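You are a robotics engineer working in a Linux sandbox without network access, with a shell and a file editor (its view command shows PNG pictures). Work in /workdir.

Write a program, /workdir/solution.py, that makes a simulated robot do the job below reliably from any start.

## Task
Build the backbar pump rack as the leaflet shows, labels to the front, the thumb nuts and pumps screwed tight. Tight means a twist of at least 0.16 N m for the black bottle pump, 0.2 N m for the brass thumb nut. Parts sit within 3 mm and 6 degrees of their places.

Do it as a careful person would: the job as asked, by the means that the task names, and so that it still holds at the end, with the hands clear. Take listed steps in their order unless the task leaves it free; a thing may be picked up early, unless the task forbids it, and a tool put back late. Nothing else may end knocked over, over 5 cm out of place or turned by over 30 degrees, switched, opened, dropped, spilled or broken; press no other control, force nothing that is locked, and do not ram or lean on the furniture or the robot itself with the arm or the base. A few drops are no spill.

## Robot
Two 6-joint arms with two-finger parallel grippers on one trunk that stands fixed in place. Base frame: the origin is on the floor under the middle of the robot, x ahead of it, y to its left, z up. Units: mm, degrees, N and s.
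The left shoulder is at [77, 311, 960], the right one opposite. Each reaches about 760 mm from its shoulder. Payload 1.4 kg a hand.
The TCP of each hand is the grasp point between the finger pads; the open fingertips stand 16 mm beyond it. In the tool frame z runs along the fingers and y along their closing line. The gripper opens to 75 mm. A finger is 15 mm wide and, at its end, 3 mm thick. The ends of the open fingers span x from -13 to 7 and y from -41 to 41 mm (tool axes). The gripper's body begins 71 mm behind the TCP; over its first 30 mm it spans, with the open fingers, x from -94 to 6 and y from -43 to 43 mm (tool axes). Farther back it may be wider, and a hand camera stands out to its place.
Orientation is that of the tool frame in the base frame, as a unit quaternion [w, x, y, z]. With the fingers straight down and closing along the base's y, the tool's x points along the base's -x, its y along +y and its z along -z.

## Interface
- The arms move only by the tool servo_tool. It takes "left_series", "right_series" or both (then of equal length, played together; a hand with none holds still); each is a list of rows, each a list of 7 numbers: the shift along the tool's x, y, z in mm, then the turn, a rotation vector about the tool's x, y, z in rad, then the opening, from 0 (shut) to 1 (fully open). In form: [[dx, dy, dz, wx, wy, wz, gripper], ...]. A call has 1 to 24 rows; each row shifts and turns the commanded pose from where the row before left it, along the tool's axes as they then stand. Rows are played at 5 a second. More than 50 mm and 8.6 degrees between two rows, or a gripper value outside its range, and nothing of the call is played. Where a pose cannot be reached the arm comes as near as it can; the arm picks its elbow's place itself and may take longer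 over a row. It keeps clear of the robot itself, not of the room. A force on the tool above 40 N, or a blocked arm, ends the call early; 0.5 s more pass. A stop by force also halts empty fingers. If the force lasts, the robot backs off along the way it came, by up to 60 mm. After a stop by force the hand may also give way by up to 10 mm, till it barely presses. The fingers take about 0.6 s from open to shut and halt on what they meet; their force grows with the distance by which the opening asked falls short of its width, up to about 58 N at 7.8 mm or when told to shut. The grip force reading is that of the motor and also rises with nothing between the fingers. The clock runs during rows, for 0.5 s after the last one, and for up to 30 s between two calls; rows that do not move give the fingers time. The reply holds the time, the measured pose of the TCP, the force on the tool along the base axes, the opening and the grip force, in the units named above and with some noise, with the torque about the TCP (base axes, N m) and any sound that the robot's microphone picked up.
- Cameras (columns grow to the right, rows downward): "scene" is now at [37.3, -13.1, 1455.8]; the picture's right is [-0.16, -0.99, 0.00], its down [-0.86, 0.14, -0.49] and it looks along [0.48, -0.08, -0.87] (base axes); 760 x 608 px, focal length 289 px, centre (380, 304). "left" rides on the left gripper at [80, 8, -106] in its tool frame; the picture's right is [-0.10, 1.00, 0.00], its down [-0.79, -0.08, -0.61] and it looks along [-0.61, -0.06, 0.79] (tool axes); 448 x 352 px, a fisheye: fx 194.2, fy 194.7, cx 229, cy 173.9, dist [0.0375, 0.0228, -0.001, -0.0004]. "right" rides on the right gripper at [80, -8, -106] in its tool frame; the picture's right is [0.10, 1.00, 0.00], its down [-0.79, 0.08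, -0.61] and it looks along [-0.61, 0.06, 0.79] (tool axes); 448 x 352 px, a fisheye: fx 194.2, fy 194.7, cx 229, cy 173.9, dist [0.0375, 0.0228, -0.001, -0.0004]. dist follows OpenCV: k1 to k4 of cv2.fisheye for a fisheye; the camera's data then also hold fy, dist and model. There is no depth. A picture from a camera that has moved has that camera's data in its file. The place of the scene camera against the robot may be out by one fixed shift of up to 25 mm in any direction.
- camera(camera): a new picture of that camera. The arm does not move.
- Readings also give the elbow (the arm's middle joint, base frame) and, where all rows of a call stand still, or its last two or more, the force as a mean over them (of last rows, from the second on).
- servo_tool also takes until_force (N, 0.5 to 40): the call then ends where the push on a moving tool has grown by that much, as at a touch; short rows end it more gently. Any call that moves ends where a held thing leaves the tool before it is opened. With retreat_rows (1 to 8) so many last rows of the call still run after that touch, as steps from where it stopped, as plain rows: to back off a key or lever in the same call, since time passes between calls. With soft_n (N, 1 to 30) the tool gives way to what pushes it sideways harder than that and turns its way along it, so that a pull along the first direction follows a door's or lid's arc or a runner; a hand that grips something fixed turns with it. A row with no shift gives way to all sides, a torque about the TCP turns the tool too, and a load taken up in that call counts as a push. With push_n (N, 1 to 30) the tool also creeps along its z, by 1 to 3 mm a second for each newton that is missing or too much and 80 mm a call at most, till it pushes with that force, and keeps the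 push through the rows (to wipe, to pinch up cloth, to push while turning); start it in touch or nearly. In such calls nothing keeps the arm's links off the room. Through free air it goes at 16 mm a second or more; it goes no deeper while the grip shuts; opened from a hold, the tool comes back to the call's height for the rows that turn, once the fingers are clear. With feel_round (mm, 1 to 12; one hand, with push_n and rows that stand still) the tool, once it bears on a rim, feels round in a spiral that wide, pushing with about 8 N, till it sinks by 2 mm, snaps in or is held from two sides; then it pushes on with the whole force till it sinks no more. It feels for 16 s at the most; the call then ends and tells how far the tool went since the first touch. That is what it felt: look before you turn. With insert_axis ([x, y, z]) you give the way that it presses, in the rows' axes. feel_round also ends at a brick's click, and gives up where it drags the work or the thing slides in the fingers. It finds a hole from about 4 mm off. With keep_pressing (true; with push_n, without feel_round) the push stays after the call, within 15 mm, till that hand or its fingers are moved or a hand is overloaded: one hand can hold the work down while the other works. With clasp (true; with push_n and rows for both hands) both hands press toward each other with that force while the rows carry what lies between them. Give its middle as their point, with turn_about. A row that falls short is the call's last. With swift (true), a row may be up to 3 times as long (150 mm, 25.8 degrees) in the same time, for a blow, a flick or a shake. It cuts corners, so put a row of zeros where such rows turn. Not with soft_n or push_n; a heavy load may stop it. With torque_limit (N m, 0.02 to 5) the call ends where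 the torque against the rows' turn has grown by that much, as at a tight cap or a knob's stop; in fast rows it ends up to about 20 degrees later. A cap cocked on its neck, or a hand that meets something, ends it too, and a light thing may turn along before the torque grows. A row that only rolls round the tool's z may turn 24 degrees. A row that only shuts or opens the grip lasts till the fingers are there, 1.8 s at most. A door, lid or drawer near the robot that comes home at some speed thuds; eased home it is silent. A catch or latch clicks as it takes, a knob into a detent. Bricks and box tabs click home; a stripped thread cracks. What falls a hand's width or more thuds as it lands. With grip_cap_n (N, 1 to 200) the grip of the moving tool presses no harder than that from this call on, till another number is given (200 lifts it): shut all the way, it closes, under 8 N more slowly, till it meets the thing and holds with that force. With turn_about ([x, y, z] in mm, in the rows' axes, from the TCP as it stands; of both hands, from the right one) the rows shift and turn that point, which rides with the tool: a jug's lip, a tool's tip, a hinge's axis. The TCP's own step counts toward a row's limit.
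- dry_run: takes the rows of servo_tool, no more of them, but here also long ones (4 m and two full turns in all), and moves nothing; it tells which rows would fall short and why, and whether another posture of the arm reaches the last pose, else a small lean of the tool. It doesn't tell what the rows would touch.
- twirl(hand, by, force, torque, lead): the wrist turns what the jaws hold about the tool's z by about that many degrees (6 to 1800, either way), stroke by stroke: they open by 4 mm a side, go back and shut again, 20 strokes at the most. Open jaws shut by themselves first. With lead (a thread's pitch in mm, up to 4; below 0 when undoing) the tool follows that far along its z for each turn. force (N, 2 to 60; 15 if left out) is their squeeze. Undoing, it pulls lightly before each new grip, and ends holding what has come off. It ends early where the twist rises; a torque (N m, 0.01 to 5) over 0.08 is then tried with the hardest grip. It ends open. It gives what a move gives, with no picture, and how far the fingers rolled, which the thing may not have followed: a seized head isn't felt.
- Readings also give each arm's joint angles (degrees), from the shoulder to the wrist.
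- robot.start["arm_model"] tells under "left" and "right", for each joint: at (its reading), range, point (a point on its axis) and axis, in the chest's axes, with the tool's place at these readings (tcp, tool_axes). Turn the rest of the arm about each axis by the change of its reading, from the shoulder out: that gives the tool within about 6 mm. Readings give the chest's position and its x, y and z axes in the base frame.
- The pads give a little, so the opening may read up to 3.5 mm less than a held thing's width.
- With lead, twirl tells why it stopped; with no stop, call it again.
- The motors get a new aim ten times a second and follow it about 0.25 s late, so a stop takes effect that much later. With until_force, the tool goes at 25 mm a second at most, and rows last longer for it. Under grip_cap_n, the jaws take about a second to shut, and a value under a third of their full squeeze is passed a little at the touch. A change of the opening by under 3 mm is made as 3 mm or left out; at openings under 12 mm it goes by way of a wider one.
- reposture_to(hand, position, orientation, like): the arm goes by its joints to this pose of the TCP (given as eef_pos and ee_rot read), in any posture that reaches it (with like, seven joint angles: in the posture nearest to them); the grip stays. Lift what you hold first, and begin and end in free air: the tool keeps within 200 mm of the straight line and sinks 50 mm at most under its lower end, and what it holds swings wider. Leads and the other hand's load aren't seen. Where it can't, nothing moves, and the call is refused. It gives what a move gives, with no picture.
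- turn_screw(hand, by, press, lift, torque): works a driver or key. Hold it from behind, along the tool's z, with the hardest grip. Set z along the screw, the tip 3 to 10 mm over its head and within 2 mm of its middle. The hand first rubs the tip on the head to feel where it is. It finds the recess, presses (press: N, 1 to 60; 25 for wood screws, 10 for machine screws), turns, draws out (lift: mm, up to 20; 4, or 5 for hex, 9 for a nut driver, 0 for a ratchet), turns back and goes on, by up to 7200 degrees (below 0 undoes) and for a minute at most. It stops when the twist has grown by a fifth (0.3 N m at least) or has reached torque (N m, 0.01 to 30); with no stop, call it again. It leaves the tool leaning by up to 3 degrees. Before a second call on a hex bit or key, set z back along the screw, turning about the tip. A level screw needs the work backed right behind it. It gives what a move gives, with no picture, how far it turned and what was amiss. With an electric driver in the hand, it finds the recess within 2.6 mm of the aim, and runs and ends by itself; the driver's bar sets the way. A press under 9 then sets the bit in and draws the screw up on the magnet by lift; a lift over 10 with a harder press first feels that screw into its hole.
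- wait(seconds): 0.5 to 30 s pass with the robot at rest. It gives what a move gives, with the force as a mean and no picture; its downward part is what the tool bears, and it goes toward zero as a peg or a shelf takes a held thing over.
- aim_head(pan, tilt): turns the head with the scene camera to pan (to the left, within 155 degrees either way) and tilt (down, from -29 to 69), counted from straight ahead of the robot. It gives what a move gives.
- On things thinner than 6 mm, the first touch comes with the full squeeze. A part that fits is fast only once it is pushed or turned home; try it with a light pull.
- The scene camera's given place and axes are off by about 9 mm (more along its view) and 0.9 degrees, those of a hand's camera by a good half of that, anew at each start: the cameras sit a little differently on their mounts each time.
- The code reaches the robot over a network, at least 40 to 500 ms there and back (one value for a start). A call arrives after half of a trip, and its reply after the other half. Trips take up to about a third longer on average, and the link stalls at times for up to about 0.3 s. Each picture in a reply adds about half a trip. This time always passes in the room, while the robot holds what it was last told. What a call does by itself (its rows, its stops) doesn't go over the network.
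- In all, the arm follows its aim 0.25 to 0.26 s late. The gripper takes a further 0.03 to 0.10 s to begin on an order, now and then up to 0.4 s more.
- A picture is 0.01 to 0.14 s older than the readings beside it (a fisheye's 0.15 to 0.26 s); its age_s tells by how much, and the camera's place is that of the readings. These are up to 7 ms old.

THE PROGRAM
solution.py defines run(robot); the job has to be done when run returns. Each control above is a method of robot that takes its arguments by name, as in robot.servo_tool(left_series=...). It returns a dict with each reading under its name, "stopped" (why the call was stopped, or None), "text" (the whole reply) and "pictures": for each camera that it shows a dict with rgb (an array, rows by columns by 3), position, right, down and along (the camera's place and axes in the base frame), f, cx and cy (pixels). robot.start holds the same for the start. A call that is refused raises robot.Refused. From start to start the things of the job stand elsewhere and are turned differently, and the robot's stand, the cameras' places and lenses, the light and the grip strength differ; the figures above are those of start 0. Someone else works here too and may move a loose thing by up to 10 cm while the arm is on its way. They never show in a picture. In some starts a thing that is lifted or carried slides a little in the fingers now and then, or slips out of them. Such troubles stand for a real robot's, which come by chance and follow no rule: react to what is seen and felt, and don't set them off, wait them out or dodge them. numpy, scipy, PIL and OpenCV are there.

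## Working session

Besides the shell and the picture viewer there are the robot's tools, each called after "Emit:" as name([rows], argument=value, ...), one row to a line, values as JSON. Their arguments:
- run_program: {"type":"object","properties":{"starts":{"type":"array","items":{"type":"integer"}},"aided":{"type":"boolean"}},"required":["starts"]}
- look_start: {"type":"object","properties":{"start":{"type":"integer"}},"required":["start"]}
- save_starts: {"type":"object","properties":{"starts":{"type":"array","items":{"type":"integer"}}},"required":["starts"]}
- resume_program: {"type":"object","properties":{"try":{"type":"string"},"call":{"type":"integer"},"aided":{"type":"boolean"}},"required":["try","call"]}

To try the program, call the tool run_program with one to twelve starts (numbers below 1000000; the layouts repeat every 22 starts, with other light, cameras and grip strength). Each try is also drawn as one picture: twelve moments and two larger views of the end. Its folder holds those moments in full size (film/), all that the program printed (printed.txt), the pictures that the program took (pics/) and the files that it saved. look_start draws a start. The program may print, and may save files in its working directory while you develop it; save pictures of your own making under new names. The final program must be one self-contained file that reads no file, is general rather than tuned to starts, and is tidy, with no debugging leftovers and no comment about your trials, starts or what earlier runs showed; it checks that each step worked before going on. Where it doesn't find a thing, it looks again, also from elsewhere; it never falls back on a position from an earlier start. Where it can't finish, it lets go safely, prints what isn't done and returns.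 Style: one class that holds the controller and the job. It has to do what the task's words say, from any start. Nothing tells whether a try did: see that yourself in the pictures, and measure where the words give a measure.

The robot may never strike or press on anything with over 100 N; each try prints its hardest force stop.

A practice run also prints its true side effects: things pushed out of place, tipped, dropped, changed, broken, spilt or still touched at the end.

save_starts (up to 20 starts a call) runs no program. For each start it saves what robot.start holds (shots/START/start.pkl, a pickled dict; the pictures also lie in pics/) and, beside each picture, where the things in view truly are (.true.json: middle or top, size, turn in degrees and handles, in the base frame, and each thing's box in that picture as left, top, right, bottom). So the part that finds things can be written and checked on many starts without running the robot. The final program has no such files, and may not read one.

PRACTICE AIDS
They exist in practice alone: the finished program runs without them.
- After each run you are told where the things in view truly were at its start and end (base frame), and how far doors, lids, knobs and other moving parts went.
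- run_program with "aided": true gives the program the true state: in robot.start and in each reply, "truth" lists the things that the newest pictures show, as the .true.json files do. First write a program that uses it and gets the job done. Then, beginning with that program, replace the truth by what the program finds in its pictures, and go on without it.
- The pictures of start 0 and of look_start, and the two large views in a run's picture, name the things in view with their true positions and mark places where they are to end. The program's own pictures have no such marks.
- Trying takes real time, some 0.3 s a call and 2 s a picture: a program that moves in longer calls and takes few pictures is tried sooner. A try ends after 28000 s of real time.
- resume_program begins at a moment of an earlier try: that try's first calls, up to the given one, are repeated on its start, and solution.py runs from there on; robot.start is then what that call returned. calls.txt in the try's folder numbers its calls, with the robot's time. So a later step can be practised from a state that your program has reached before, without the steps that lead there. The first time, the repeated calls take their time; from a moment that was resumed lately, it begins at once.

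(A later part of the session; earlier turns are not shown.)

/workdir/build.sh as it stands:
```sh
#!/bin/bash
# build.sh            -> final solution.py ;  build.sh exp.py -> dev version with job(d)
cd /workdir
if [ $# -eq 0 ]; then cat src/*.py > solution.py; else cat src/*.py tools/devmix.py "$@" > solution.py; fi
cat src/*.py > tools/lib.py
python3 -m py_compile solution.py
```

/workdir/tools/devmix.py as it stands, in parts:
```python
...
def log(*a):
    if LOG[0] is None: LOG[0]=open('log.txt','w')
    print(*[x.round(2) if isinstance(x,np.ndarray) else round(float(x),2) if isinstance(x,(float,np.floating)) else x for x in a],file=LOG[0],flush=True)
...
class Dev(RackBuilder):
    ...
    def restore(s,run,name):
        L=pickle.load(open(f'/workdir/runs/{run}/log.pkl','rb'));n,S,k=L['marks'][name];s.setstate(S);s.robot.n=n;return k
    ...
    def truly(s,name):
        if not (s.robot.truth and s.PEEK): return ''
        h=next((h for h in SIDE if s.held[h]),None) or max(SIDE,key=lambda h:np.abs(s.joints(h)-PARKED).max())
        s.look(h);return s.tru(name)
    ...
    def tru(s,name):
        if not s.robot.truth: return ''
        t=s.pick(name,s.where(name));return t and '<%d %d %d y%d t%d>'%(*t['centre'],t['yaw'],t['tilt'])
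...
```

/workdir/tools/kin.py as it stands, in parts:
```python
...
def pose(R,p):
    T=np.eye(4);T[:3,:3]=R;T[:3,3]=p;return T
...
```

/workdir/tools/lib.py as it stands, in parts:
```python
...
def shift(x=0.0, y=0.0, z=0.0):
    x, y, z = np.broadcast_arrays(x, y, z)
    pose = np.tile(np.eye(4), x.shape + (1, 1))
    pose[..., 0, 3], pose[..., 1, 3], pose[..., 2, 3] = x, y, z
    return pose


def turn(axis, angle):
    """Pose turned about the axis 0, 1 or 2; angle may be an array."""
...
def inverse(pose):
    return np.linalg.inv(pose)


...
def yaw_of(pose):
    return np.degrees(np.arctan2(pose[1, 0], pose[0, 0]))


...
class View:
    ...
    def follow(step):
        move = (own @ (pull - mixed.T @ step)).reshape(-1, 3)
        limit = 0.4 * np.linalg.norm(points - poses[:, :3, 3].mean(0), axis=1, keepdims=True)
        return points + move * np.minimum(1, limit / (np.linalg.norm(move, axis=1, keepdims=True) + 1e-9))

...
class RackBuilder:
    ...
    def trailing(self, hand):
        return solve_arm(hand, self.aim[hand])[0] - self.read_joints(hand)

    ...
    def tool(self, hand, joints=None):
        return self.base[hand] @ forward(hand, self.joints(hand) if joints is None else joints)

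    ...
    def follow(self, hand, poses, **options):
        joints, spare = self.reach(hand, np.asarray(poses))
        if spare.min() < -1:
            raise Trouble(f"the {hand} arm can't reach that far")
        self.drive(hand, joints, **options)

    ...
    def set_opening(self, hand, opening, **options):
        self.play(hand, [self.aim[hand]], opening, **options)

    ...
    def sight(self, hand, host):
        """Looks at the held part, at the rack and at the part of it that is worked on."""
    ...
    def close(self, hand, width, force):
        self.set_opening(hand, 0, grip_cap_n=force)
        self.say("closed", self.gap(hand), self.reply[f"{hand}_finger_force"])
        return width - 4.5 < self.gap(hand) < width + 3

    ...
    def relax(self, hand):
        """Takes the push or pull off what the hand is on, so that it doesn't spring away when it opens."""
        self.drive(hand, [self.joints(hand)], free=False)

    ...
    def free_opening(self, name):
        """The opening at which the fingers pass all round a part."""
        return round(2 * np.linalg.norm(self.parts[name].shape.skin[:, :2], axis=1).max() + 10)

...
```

```bash
cd /workdir; cut -c1-170 runs/025*/log.txt | grep -v '^right_\|^left_\|match rack\|^MARK' | head -210
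```

```text
{'name': 'brass thumb nut', 'centre': [515.0, -159.0, 859.0], 'size': [26.0, 25.0, 13.0], 'yaw': -103.0, 'tilt': 0, 'foot_top_z': [853.0, 866.0]}
303 576 closed 24.6 16.5
   3 -2.7 [0.08, 0.06, 0.21] [-0.54  0.42  0.63] 17.5
   6 -5.0 [-0.05, 0.06, 0.15] [-1.09  0.46  1.35] 17.3
   9 -7.8 [-0.07, 0.04, 0.23] [-1.17  0.75  1.59] 17.8
   12 -10.7 [-0.01, 0.07, 0.21] [-0.88  0.83  1.66] 17.8 <515 -159 859 y-109 t0> <473 -35 801 y-90 t0> <473 -35 801 y-90 t0>
   15 -13.7 [-0.06, 0.18, 0.13] [-0.98  0.8   1.61] 17.3
   18 -16.8 [0.16, 0.04, 0.29] [-0.8   0.57  1.56] 17.9
   21 -19.6 [-0.09, 0.07, 0.14] [-0.98  0.75  1.76] 17.9
   24 -23.0 [-0.02, 0.14, 0.18] [-1.06  0.6   1.35] 17.7 <515 -159 859 y-120 t0> <473 -35 801 y-90 t0> <473 -35 801 y-90 t0>
   27 -25.6 [-0.03, -0.05, 0.23] [-1.13  0.86  1.71] 17.8
   30 -28.4 [-0.08, 0.04, 0.2] [-0.93  0.84  1.91] 17.6
   33 -31.4 [-0.01, -0.01, 0.2] [-0.67  0.91  1.96] 17.5
   36 -34.5 [0.04, -0.17, 0.23] [-0.04  0.92  1.86] 17.5 <515 -159 859 y-131 t0> <473 -35 801 y-90 t0> <473 -35 801 y-90 t0>
322 596 closed 24.3 28.3
   3 -2.0 [0.08, 0.06, 0.19] [-0.72  1.    1.43] 28.0
   6 -4.8 [0.07, 0.04, 0.19] [-0.74  1.    1.58] 28.6
   9 -7.7 [0.15, 0.17, 0.19] [-0.72  0.98  1.74] 28.5
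   12 -10.4 [-0.06, -0.03, 0.21] [-0.72  1.24  2.03] 27.8 <515 -159 859 y-141 t0> <473 -35 801 y-90 t0> <473 -35 801 y-90 t0>
   15 -13.6 [0.05, 0.02, 0.23] [-0.48  1.06  1.81] 28.1
   18 -16.7 [0.02, -0.01, 0.2] [-0.28  1.04  1.71] 28.3
   21 -19.3 [-0.1, 0.03, 0.26] [-0.37  1.25  2.13] 27.9
   24 -22.4 [-0.03, -0.02, 0.25] [-0.46  1.16  2.02] 28.7 <515 -159 859 y-153 t0> <473 -35 801 y-90 t0> <473 -35 801 y-90 t0>
   27 -25.5 [0.04, 0.07, 0.22] [-0.47  1.    1.88] 28.7
   30 -28.2 [-0.1, 0.11, 0.3] [-0.3   1.17  2.19] 28.6
   33 -31.3 [-0.02, -0.04, 0.26] [0.14 1.17 2.11] 28.4
   36 -34.4 [-0.02, -0.02, 0.29] [0.94 1.01 1.99] 28.1 <515 -159 859 y-165 t0> <473 -35 801 y-90 t0> <473 -35 801 y-90 t0>
341 615 closed 24.3 40.9
   3 -1.5 [-0.03, 0.09, 0.23] [-0.34  1.19  1.97] 40.9
   6 -4.4 [0.02, 0.11, 0.27] [-0.37  1.18  2.03] 41.6
   9 -7.5 [0.1, 0.2, 0.29] [-0.53  1.06  1.92] 41.8
   12 -10.3 [-0.04, 0.02, 0.24] [-0.34  1.26  2.15] 41.2 <515 -159 859 y-174 t0> <473 -35 801 y-90 t0> <473 -35 801 y-90 t0>
   15 -13.4 [0.03, 0.01, 0.26] [-0.26  1.18  1.98] 41.9
   18 -16.6 [0.1, 0.09, 0.25] [-0.2   1.    1.83] 41.6
   21 -19.6 [0.09, 0.04, 0.27] [-0.44  0.94  1.8 ] 41.4
   24 -22.2 [-0.01, 0.05, 0.28] [-0.46  1.16  2.25] 41.2 <515 -159 859 y174 t0> <473 -35 801 y-90 t0> <473 -35 801 y-90 t0>
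   27 -25.1 [0.01, 0.03, 0.28] [-0.54  1.14  2.29] 41.2
   30 -28.2 [0.04, 0.09, 0.27] [-0.36  1.19  2.21] 42.5
   33 -31.2 [0.11, 0.03, 0.38] [0.02 1.11 2.2 ] 41.5
   36 -34.1 [-0.04, 0.08, 0.29] [0.86 1.24 2.28] 41.5 <515 -159 859 y162 t0> <473 -35 801 y-90 t0> <473 -35 801 y-90 t0>
360 635 closed 24.4 59.9
   3 -1.0 [-0.01, -0.06, 0.27] [-0.22  1.37  2.4 ] 59.6
   6 -4.0 [-0.06, 0.0, 0.29] [-0.4   1.31  2.4 ] 59.8
   9 -6.8 [-0.05, -0.03, 0.33] [-0.62  1.38  2.6 ] 60.2
   12 -9.7 [-0.06, -0.02, 0.31] [0.02 1.53 2.65] 60.4 <515 -159 859 y153 t0> <473 -35 801 y-90 t0> <473 -35 801 y-90 t0>
   15 -12.8 [-0.02, 0.01, 0.33] [-0.28  1.46  2.56] 60.1
   18 -15.8 [-0.08, 0.0, 0.3] [-0.05  1.34  2.61] 59.7
   21 -18.8 [-0.24, 0.14, 0.43] [-0.21  1.45  2.59] 59.4
   24 -22.1 [0.19, 0.07, 0.46] [-0.32  1.17  2.31] 59.7 <515 -159 859 y141 t0> <473 -35 801 y-90 t0> <473 -35 801 y-90 t0>
   27 -24.7 [-0.02, 0.05, 0.38] [-0.11  1.34  2.66] 59.9
   30 -27.4 [-0.09, 0.1, 0.33] [0.82 1.5  2.92] 60.1
   33 -30.6 [-0.01, 0.03, 0.36] [0.97 1.44 2.74] 59.4
   36 -33.7 [0.0, -0.11, 0.39] [1.03 1.46 2.68] 59.9 <515 -159 859 y129 t0> <473 -35 801 y-90 t0> <473 -35 801 y-90 t0>
379 655 plan pump 3 left [15.68  8.92 37.43] -7.93 50.0
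388 681 match pump 3 3 [0.43] 153.58 [ 1.5   1.84  0.26 -0.   -0.01 -0.06] [0.26 0.26 0.25]
389 684 neared [-0.28  1.85 -0.69]
390 684 match pump 3 4 [0.43] 203.82 [-0.01 -0.31  0.54 -0.   -0.   -0.08] [0.24 0.2  0.19]
391 688 neared [ 0.12 -0.3   0.87]
392 689 closed 30.8 34.9
394 693 in hand pump 3 0.62 65.33 [-0.14 -0.41  1.97  0.11 -1.9  -0.05] [0.36 0.19 0.19 0.44 0.78 0.52] 30.8
396 698 in hand pump 3 0.6 62.04 [-0.05 -0.42  2.36  0.09 -0.59  0.03] [0.35 0.19 0.21 0.45 0.8  0.52] 30.8
396 698 match orange bottle 1 [0.3] 14.37 [ 0.05 -0.08 -0.01  0.02  0.01 -0.  ] [0.44 0.44 0.19]
   ERR pump 3 [ 2.6 -0.8  0.7] tilt 3 2.3 az -8 rack [473.0, -35.0, 801.0] -90.0
400 707 rehearsed [0.35 0.8  0.54]
401 707 in hand pump 3 0.64 66.65 [-0.04 -0.44  2.45  0.17 -0.35 -0.06] [0.36 0.19 0.2  0.45 0.72 0.52] 30.8
401 707 match orange bottle 1 [0.32] 36.15 [-0.8  -1.77  0.02  0.23 -0.08 -0.67] [0.41 0.31 0.18]
   ERR pump 3 [ 1.4 -1.3 -0. ] tilt 2 1.1 az -9 rack [473.0, -35.0, 801.0] -90.0
402 710 rehearsed [ 0.26 -1.39  0.63]
403 710 in hand pump 3 0.65 69.29 [-0.02 -0.43  2.3   0.24 -0.66 -0.07] [0.36 0.18 0.19 0.44 0.72 0.51] 30.8
403 710 match orange bottle 1 [0.37] 41.91 [-0.23 -0.03 -0.02  0.03  0.01  0.13] [0.4  0.3  0.18]
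   ERR pump 3 [ 2.5 -1.2 -0.2] tilt 2 0.8 az -9 rack [473.0, -35.0, 801.0] -90.0
405 713 touched [-0.76  0.  ] [-1.18  0.57 -3.57] <511 -35 840 y-90 t2>
407 716 twisted [ 1.28 -0.57 -0.22] <512 -32 840 y-134 t1>
408 718 pulled 0.89 [-2.8, 0.0, -4.9]
412 721 match orange bottle 1 [0.3] 17.01 [ 0.38  0.32  0.01 -0.03  0.03  0.38] [0.36 0.5  0.19]
412 721 match pump 3 1 [0.55] 71.33 [ 0.31  1.01 -1.88 -0.5   0.13  0.07] [0.59 0.25 0.21]
415 726 match orange bottle 1 [0.42] 27.89 [-0.17 -0.05 -0.02  0.01  0.02  0.08] [0.4  0.34 0.18]
415 726 match pump 3 1 [0.62] 70.76 [-0.23  0.35 -0.28 -0.   -0.    1.51] [0.27 0.16 0.13]
415 726 stroke 0 13 [ 0.96 -1.28  3.87] 10.03 -43.56 <511 -31 839 y-134 t0> <473 -35 801 y-90 t0>
416 730 neared [-0.95 -1.23  0.79]
417 733 closed 31.1 17.2
418 738 turned [ 1.58 -0.41  4.03] [-0.32  1.82 -2.    2.27 -0.31 -0.38] [-0.05, -0.08, 0.07] [-10.1, 2.4, -0.5] 30.9
422 744 match orange bottle 1 [0.33] 22.04 [-0.4  -0.05  0.01 -0.02 -0.02 -0.35] [0.4  0.39 0.18]
422 744 match pump 3 1 [0.64] 62.39 [ 0.34  1.06 -0.29 -0.    0.    0.  ] [0.27 0.15 0.13]
422 744 stroke 1 16 [ 2.67 -1.7   3.59] 8.62 -133.56 <520 -32 838 y137 t0> <473 -35 801 y-90 t0>
423 748 neared [-2.15 -0.35  1.92]
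424 752 closed 31.2 16.1
425 756 turned [ 5.09 -1.07  6.05] [-0.11  2.34 -1.64  3.35 -0.18 -0.24] [-0.03, -0.11, 0.1] [-9.6, 2.1, 0.0] 31.2
429 761 match orange bottle 1 [0.51] 33.46 [-0.05 -0.09 -0.01 -0.    0.02  0.23] [0.44 0.27 0.18]
429 761 match pump 3 1 [0.7] 69.14 [-0.26  0.24 -0.82 -0.   -0.    0.79] [0.21 0.24 0.12]
429 761 stroke 2 15 [-4.1   4.13 -4.05] 7.98 114.66 <518 -41 837 y25 t0> <473 -35 801 y-90 t0>
430 765 neared [-0.43  0.82 -2.94]
431 768 closed 31.2 16.2
432 773 turned [ 3.17 -0.67  5.11] [-0.25  2.34 -2.5   3.04 -0.47 -0.58] [-0.02, -0.08, 0.07] [-9.8, 2.5, -0.2] 31.2
436 780 match orange bottle 1 [0.24] 16.31 [ 0.02 -0.84  0.02  0.11  0.02 -0.87] [0.42 0.41 0.18]
436 780 match pump 3 1 [0.67] 75.2 [ 0.05 -0.23 -1.05  0.    0.    2.06] [0.27 0.14 0.13]
436 780 stroke 3 19 [-0.83  0.85  2.29] 7.05 11.72 <510 -37 837 y-78 t0> <473 -35 801 y-90 t0>
437 783 neared [ 0.35  1.5  -2.27]
438 786 closed 30.6 16.7
439 792 turned [1.91 0.93 0.84] [-0.22  1.81 -2.32  2.38 -0.4  -0.64] [-0.04, -0.08, 0.05] [-10.7, 2.9, 0.5] 30.6
443 798 match orange bottle 1 [0.22] 14.54 [ 0.06 -0.28  0.02  0.02  0.02 -0.12] [0.41 0.44 0.18]
443 798 match pump 3 1 [0.66] 68.92 [-0.08 -0.02 -1.91  0.   -0.    0.04] [0.25 0.17 0.13]
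443 798 stroke 4 19 [0.21 0.3  3.46] 5.89 -123.08 <519 -31 835 y148 t0> <473 -35 801 y-90 t0>
444 801 neared [-3.    2.3  -6.27]
445 805 closed 31.2 16.4
446 810 turned [1.85 0.62 0.46] [-0.23  1.41 -1.95  1.49 -0.32 -0.2 ] [-0.02, -0.02, 0.09] [-2.3, 0.0, -0.7] 31.1
450 816 match orange bottle 1 [0.52] 33.44 [-0.07 -0.09 -0.01  0.01  0.02 -0.01] [0.41 0.29 0.18]
450 816 match pump 3 1 [0.68] 76.36 [-0.15  0.13 -0.4  -0.    0.    0.39] [0.17 0.26 0.13]
450 816 stroke 5 13 [ 1.67 -3.6   4.53] 5.2 102.09 <517 -41 834 y13 t0> <473 -35 801 y-90 t0>
451 819 neared [ 0.01 -1.81  0.59]
452 822 closed 31.1 17.4
453 827 turned [ 3.26 -1.    3.91] [-0.3   2.28 -2.83  3.43 -0.23 -0.5 ] [0.02, -0.07, 0.08] [-2.0, 0.1, 0.5] 30.9
457 833 match orange bottle 1 [0.37] 24.12 [-0.24 -0.18 -0.01 -0.    0.   -0.51] [0.4  0.37 0.18]
457 833 match pump 3 1 [0.64] 69.98 [ 0.09 -0.66 -1.25  0.    0.    3.55] [0.27 0.14 0.13]
457 833 stroke 6 19 [0.87 1.07 2.03] 4.08 15.55 <510 -38 834 y-75 t0> <473 -35 801 y-90 t0>
458 837 closed 30.7 17.6
459 842 turned [2.96 0.85 2.85] [-0.14  2.09 -2.2   2.45 -0.26 -0.47] [0.02, -0.04, 0.08] [-11.0, 2.1, -0.7] 30.7
463 849 match orange bottle 1 [0.33] 21.17 [ 0.19 -0.95  0.    0.1   0.04 -1.04] [0.42 0.4  0.18]
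463 849 match pump 3 1 [0.69] 74.01 [ 0.44  0.68 -1.24 -0.    0.   -1.03] [0.25 0.19 0.13]
463 849 stroke 7 19 [-0.71 -1.2   1.9 ] 2.97 -120.37 <519 -30 833 y151 t0> <473 -35 801 y-90 t0>
464 853 closed 31.2 16.4
465 859 turned [ 1.42 -0.22  0.12] [-0.38  1.54 -1.52  1.74 -0.35 -0.41] [0.0, -0.1, 0.03] [-9.2, 1.2, 1.2] 31.1
469 865 match orange bottle 1 [0.49] 35.81 [-0.22  0.31  0.03 -0.01 -0.04  0.32] [0.44 0.29 0.17]
469 865 match pump 3 1 [0.7] 79.54 [-0.28  0.16 -0.85 -0.   -0.    0.95] [0.16 0.26 0.12]
469 865 stroke 8 14 [-2.18  2.71 -2.64] 1.85 105.34 <518 -42 831 y16 t0> <473 -35 801 y-90 t0>
470 869 neared [-1.69  0.03 -1.06]
471 872 closed 31.2 17.2
472 877 turned [2.35 0.12 1.6 ] [-0.31  2.1  -2.96  3.25 -0.3  -1.23] [-0.05, 0.01, 0.19] [-4.2, -0.8, 1.0] 31.2
476 883 match orange bottle 1 [0.33] 21.03 [ 0.09 -0.66 -0.02  0.06  0.05 -0.74] [0.4  0.4  0.18]
476 883 match pump 3 1 [0.67] 74.72 [ 0.25 -0.96 -0.97  0.    0.    3.51] [0.27 0.15 0.13]
476 883 stroke 9 18 [ 0.16 -0.88  1.23] 1.19 11.81 <510 -37 831 y-79 t0> <473 -35 801 y-90 t0>
477 887 closed 30.7 17.3
   [call 478 stopped: stopped in row 3 (left hand): the torque grew by the amount asked; the commanded pose is now the measured one ['stopped in row 3 (left hand): the to
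479 888 time_s: 888.1
tight <510 -36 831 y-84 t0> [-0.03 -0.08  0.19 -0.17 -0.21 -0.07]
482 893 closed 30.7 17.9
   3 -2.5 [0.03, 0.1, 0.09] [-1.16 -1.45 -1.45] 17.3
   6 -5.6 [0.11, 0.02, 0.24] [-0.46 -1.55 -1.39] 17.3
   9 -8.5 [0.07, -0.03, 0.3] [-0.01 -1.64 -1.27] 16.9
   12 -11.0 [0.06, 0.0, 0.26] [-1.   -1.8  -1.91] 16.9 <511 -34 831 y-92 t1> <473 -35 801 y-90 t0> <517 -35 810 y-92 t1>
   15 -14.3 [0.08, 0.05, 0.27] [-0.3  -1.48 -1.52] 17.4
   18 -16.8 [0.17, 0.05, 0.28] [-0.68 -1.91 -1.95] 17.4
   21 -20.3 [0.04, 0.05, 0.3] [ 0.23 -1.7  -1.23] 18.6
   24 -23.2 [-0.02, 0.01, 0.33] [-0.63 -1.65 -1.44] 18.9 <512 -34 831 y-92 t2> <473 -35 801 y-90 t0> <517 -35 810 y-92 t2>
496 908 closed 30.6 29.4
   3 -2.6 [0.21, 0.1, 0.29] [-0.99 -2.2  -1.45] 29.2
   6 -5.3 [0.14, 0.06, 0.35] [-1.01 -2.26 -1.73] 29.2
   9 -8.0 [0.14, 0.1, 0.38] [-1.61 -2.27 -2.14] 29.6
   12 -10.9 [0.07, 0.02, 0.51] [-0.99 -2.37 -2.16] 28.8 <510 -34 831 y-92 t1> <473 -35 801 y-90 t0> <516 -35 810 y-92 t1>
   15 -14.1 [0.02, -0.01, 0.33] [-0.37 -2.24 -1.81] 29.0
   18 -16.8 [0.06, 0.08, 0.4] [-1.1  -2.58 -2.25] 29.3
   21 -19.7 [0.06, 0.02, 0.44] [-0.93 -2.66 -2.38] 29.2
   24 -23.2 [0.07, 0.02, 0.42] [-0.13 -2.34 -1.62] 29.8 <511 -34 831 y-92 t1> <473 -35 801 y-90 t0> <517 -35 810 y-92 t1>
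510 924 closed 30.2 41.5
   3 -2.3 [0.13, 0.09, 0.38] [-0.62 -2.1  -1.69] 40.8
   6 -4.5 [0.07, 0.03, 0.55] [-1.55 -2.33 -2.79] 41.6
   9 -7.4 [0.08, -0.02, 0.42] [-1.41 -2.44 -2.82] 40.2
   12 -10.7 [0.11, 0.05, 0.5] [-0.34 -2.6  -2.03] 40.4 <510 -35 831 y-93 t1> <473 -35 801 y-90 t0> <516 -35 810 y-92 t1>
   15 -14.0 [0.07, 0.07, 0.27] [-0.21 -2.62 -1.37] 38.5
   18 -16.4 [0.14, 0.12, 0.53] [-0.1  -2.97 -1.95] 37.3
   21 -19.3 [0.13, 0.04, 0.5] [ 0.31 -3.06 -1.85] 36.8
   24 -22.8 [0.07, -0.06, 0.25] [-0.07 -2.5  -1.32] 35.4 <510 -34 831 y-92 t1> <473 -35 801 y-90 t0> <516 -35 810 y-92 t1>
524 939 closed 30.4 59.7
   3 -2.3 [0.17, 0.14, 0.46] [-0.57 -2.33 -1.63] 60.0
   6 -4.6 [0.13, 0.09, 0.53] [-1.33 -2.95 -2.34] 60.4
   9 -7.6 [0.13, 0.09, 0.61] [-0.14 -2.66 -2.19] 59.6
   12 -10.6 [0.1, -0.02, 0.26] [-0.39 -2.71 -1.9 ] 60.4 <510 -35 831 y-92 t0> <473 -35 801 y-90 t0> <516 -35 810 y-92 t0>
   15 -13.5 [0.11, 0.06, 0.46] [-0.88 -2.71 -1.92] 59.7
   18 -16.7 [0.12, -0.04, 0.34] [ 0.46 -2.84 -1.39] 59.3
   21 -19.7 [0.14, 0.0, 0.36] [ 0.55 -2.5  -1.2 ] 60.0
   24 -22.2 [0.11, -0.03, 0.44] [-0.04 -3.15 -1.58] 60.2 <510 -34 831 y-92 t1> <473 -35 801 y-90 t0> <516 -34 810 y-92 t1>
<510 -36 830 y-92 t0>
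cpu 5.48 robot 953.5 calls 539
```

```bash
cd /workdir
cat > tools/ex16.py <<'E'
def job(d):
    k=d.restore('024_start1','nut 1 stroke 18');d.PEEK=True;hand=k['hand'];name='nut 1'
    d.built.remove('nut 1')
    for i in range(2): d.sight(hand,'rack')
    d.parts['nut 1'].pose=d.parts['rack'].pose@k['seat'];d.built.append('nut 1')
    axis=shift(*d.parts['nut 1'].pose[:3,3]);P=axis@k['grips'][4:15];d.follow(hand,axis@k['grips'][:5])
    for s in range(8):
        d.close(hand,0,200);T=d.tool(hand)
        for i in range(1,6):
            d.follow(hand,[axis@turn(2,-15*(i-j))@inverse(axis)@T for j in (.75,.5,.25,0)],free=False)
            log('  ',i*15,round(yaw_of(d.tool(hand)@inverse(T)),1),d.reply[hand+'_wrist_torque'],d.trailing(hand)[3:],d.reply[hand+'_finger_force'],*([d.truly(name),d.tru('rack'),d.tru('keeper')] if i%5==0 else []))
        d.relax(hand);d.set_opening(hand,d.free_opening(name));d.follow(hand,P[::-1])
E
./build.sh tools/ex16.py
```

```text
(no output)
```

Emit:
resume_program(try="024_start1", call=298, aided=true)

```text
start 1: the program crashed; ended at 623 s after 38 calls; force stops 0; side effects: none; picture: runs/026_start1/film.png
truly, at the start (base frame, mm): purple backbar bottle middle [544.0, 145.0, 801.0], turned -5.0 degrees; purple name tag middle [352.0, 23.0, 763.0], turned -97.0 degrees; orange backbar bottle middle [641.0, 284.0, 801.0], turned -100.0 degrees; orange name tag middle [343.0, -48.0, 763.0], turned -97.0 degrees; green backbar bottle middle [446.0, 326.0, 801.0], turned -152.0 degrees; green name tag middle [360.0, 95.0, 763.0], turned -97.0 degrees; white keeper plate middle [421.0, -215.0, 756.0], turned -2.0 degrees; black drip pan middle [566.0, -313.0, 748.0], turned 2.0 degrees; steel drip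 grate middle [507.0, -420.0, 752.0], turned -7.0 degrees; black bottle pump middle [379.0, 248.0, 816.0], turned -90.0 degrees; black bottle pump middle [454.0, 248.0, 816.0], turned -90.0 degrees; black bottle pump middle [529.0, 248.0, 816.0], turned -90.0 degrees; brass thumb nut middle [301.0, -325.0, 746.0], turned -99.0 degrees; brass thumb nut middle [356.0, -314.0, 746.0], turned -72.0 degrees; wooden plate rest middle [421.0, -215.0, 747.0], turned -92.0 degrees; small yellow t-shirt middle [438.0, 558.0, 770.0], its own corners (two of the hem, then the upper outer ends) [[422.0, 593.0, 748.0], [420.0, 566.0, 741.0], [352.0, 501.0, 741.0], [538.0, 587.0, 741.0]], the middle of its top edge [463.0, 516.0, 741.0], 21% lying open
truly, at the end (base frame, mm): purple backbar bottle middle [516.0, 36.0, 809.0], turned -90.0 degrees; purple name tag middle [352.0, 23.0, 763.0], turned -97.0 degrees; orange backbar bottle middle [516.0, -36.0, 809.0], turned -91.0 degrees; orange name tag middle [343.0, -48.0, 763.0], turned -97.0 degrees; green backbar bottle middle [515.0, -108.0, 809.0], turned 89.0 degrees; green name tag middle [360.0, 95.0, 763.0], turned -97.0 degrees; white keeper plate middle [515.0, -35.0, 850.0], turned 89.0 degrees; black drip pan middle [566.0, -313.0, 748.0], turned 2.0 degrees; steel drip grate middle [507.0, -420.0, 752.0], turned -7.0 degrees; black bottle pump middle [379.0, 248.0, 816.0], turned -90.0 degrees; black bottle pump middle [454.0, 248.0, 816.0], turned -90.0 degrees; black bottle pump middle [529.0, 248.0, 816.0], turned -90.0 degrees; brass thumb nut middle [515.0, -159.0, 859.0], turned -162.0 degrees; brass thumb nut middle [356.0, -314.0, 746.0], turned -72.0 degrees; steel pump rack middle [473.0, -35.0, 801.0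], turned -91.0 degrees; wooden plate rest middle [421.0, -215.0, 747.0], turned -92.0 degrees
Traceback (most recent call last):
  File "solution.py", line 1642, in run
    try: job(d)
         ~~~^^^
  File "solution.py", line 1653, in job
    d.follow(hand,[axis@turn(2,-15*(i-j))@inverse(axis)@T for j in (.75,.5,.25,0)],free=False)
    ~~~~~~~~^^^^^^^^^^^^^^^^^^^^^^^^^^^^^^^^^^^^^^^^^^^^^^^^^^^^^^^^^^^^^^^^^^^^^^^^^^^^^^^^^^
  File "solution.py", line 977, in follow
    self.drive(hand, joints, **options)
    ~~~~~~~~~~^^^^^^^^^^^^^^^^^^^^^^^^^
  File "solution.py", line 967, in drive
    self.play(hand, aims, **options)
    ~~~~~~~~~^^^^^^^^^^^^^^^^^^^^^^^
  File "solution.py", line 955, in play
    raise Trouble(f"the {hand} arm stopped: {self.reply['stopped']}")
<run_path>.Trouble: the right arm stopped: stopped in row 4 (right hand): the held thing left the tool; the commanded pose is now the measured one
```

```bash
cd /workdir; cut -c1-170 runs/026*/log.txt | grep -v '^right_\|^left_\|match rack\|^MARK' | head -70; cat runs/026*/printed.txt | head -5
```

```text
302 575 closed 24.6 60.3
   15 -14.5 [0.13, 0.24, 0.19] [-0.62  0.24  0.95] 60.5
   30 -29.1 [0.02, -0.07, 0.19] [-0.42  0.47  1.3 ] 59.7
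   45 -43.7 [-0.04, 0.05, 0.23] [1.   0.6  1.74] 60.0
   60 -58.5 [0.02, 0.11, 0.27] [0.84 0.63 1.98] 60.3
   75 -73.4 [0.08, -0.15, 0.32] [0.67 0.58 2.13] 60.3 <515 -159 859 y-163 t0> <473 -35 801 y-90 t0> <516 -35 850 y89 t0>
312 589 closed 23.7 60.6
   15 -12.0 [-0.03, 0.11, 0.52] [-0.31  1.32  3.14] 60.0
   30 -29.8 [0.03, 0.08, 0.04] [0.23 0.39 0.48] 60.1
   45 -40.9 [0.28, 0.06, 0.7] [1.1  1.59 4.32] 60.1
   60 -58.5 [0.06, -0.07, 0.28] [0.68 0.87 1.79] 60.2
   75 -72.6 [0.05, -0.01, 0.42] [1.44 0.95 2.87] 60.0 <515 -159 859 y-162 t0> <473 -35 801 y-90 t0> <516 -35 850 y89 t0>
322 603 closed 23.8 60.0
   15 -12.3 [-0.05, 0.1, 0.53] [-0.43  1.3   2.87] 60.3
   30 -29.5 [-0.07, 0.01, 0.01] [-0.53  0.89  0.73] 59.4
   45 -41.1 [0.18, 0.03, 0.69] [1.16 1.6  4.15] 59.8
   60 -58.5 [0.17, -0.02, 0.3] [0.74 0.78 1.75] 60.2
   75 -72.4 [0.1, 0.11, 0.46] [1.48 0.99 3.05] 59.7 <515 -159 859 y-162 t0> <473 -35 801 y-91 t0> <515 -35 850 y89 t0>
332 617 closed 23.7 60.1
   15 -11.8 [0.1, 0.07, 0.56] [-0.8   1.32  3.28] 59.7
   30 -29.5 [0.05, -0.01, 0.0] [0.15 0.46 0.58] 59.8
   45 -41.6 [0.29, 0.13, 0.66] [1.61 1.7  3.5 ] 60.2
   [call 336 stopped: stopped in row 4 (right hand): the held thing left the tool; the commanded pose is now the measured one ['stopped in row 4 (right hand): the held th
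cpu 0.77 robot 623.0 calls 336
Traceback (most recent call last):
```

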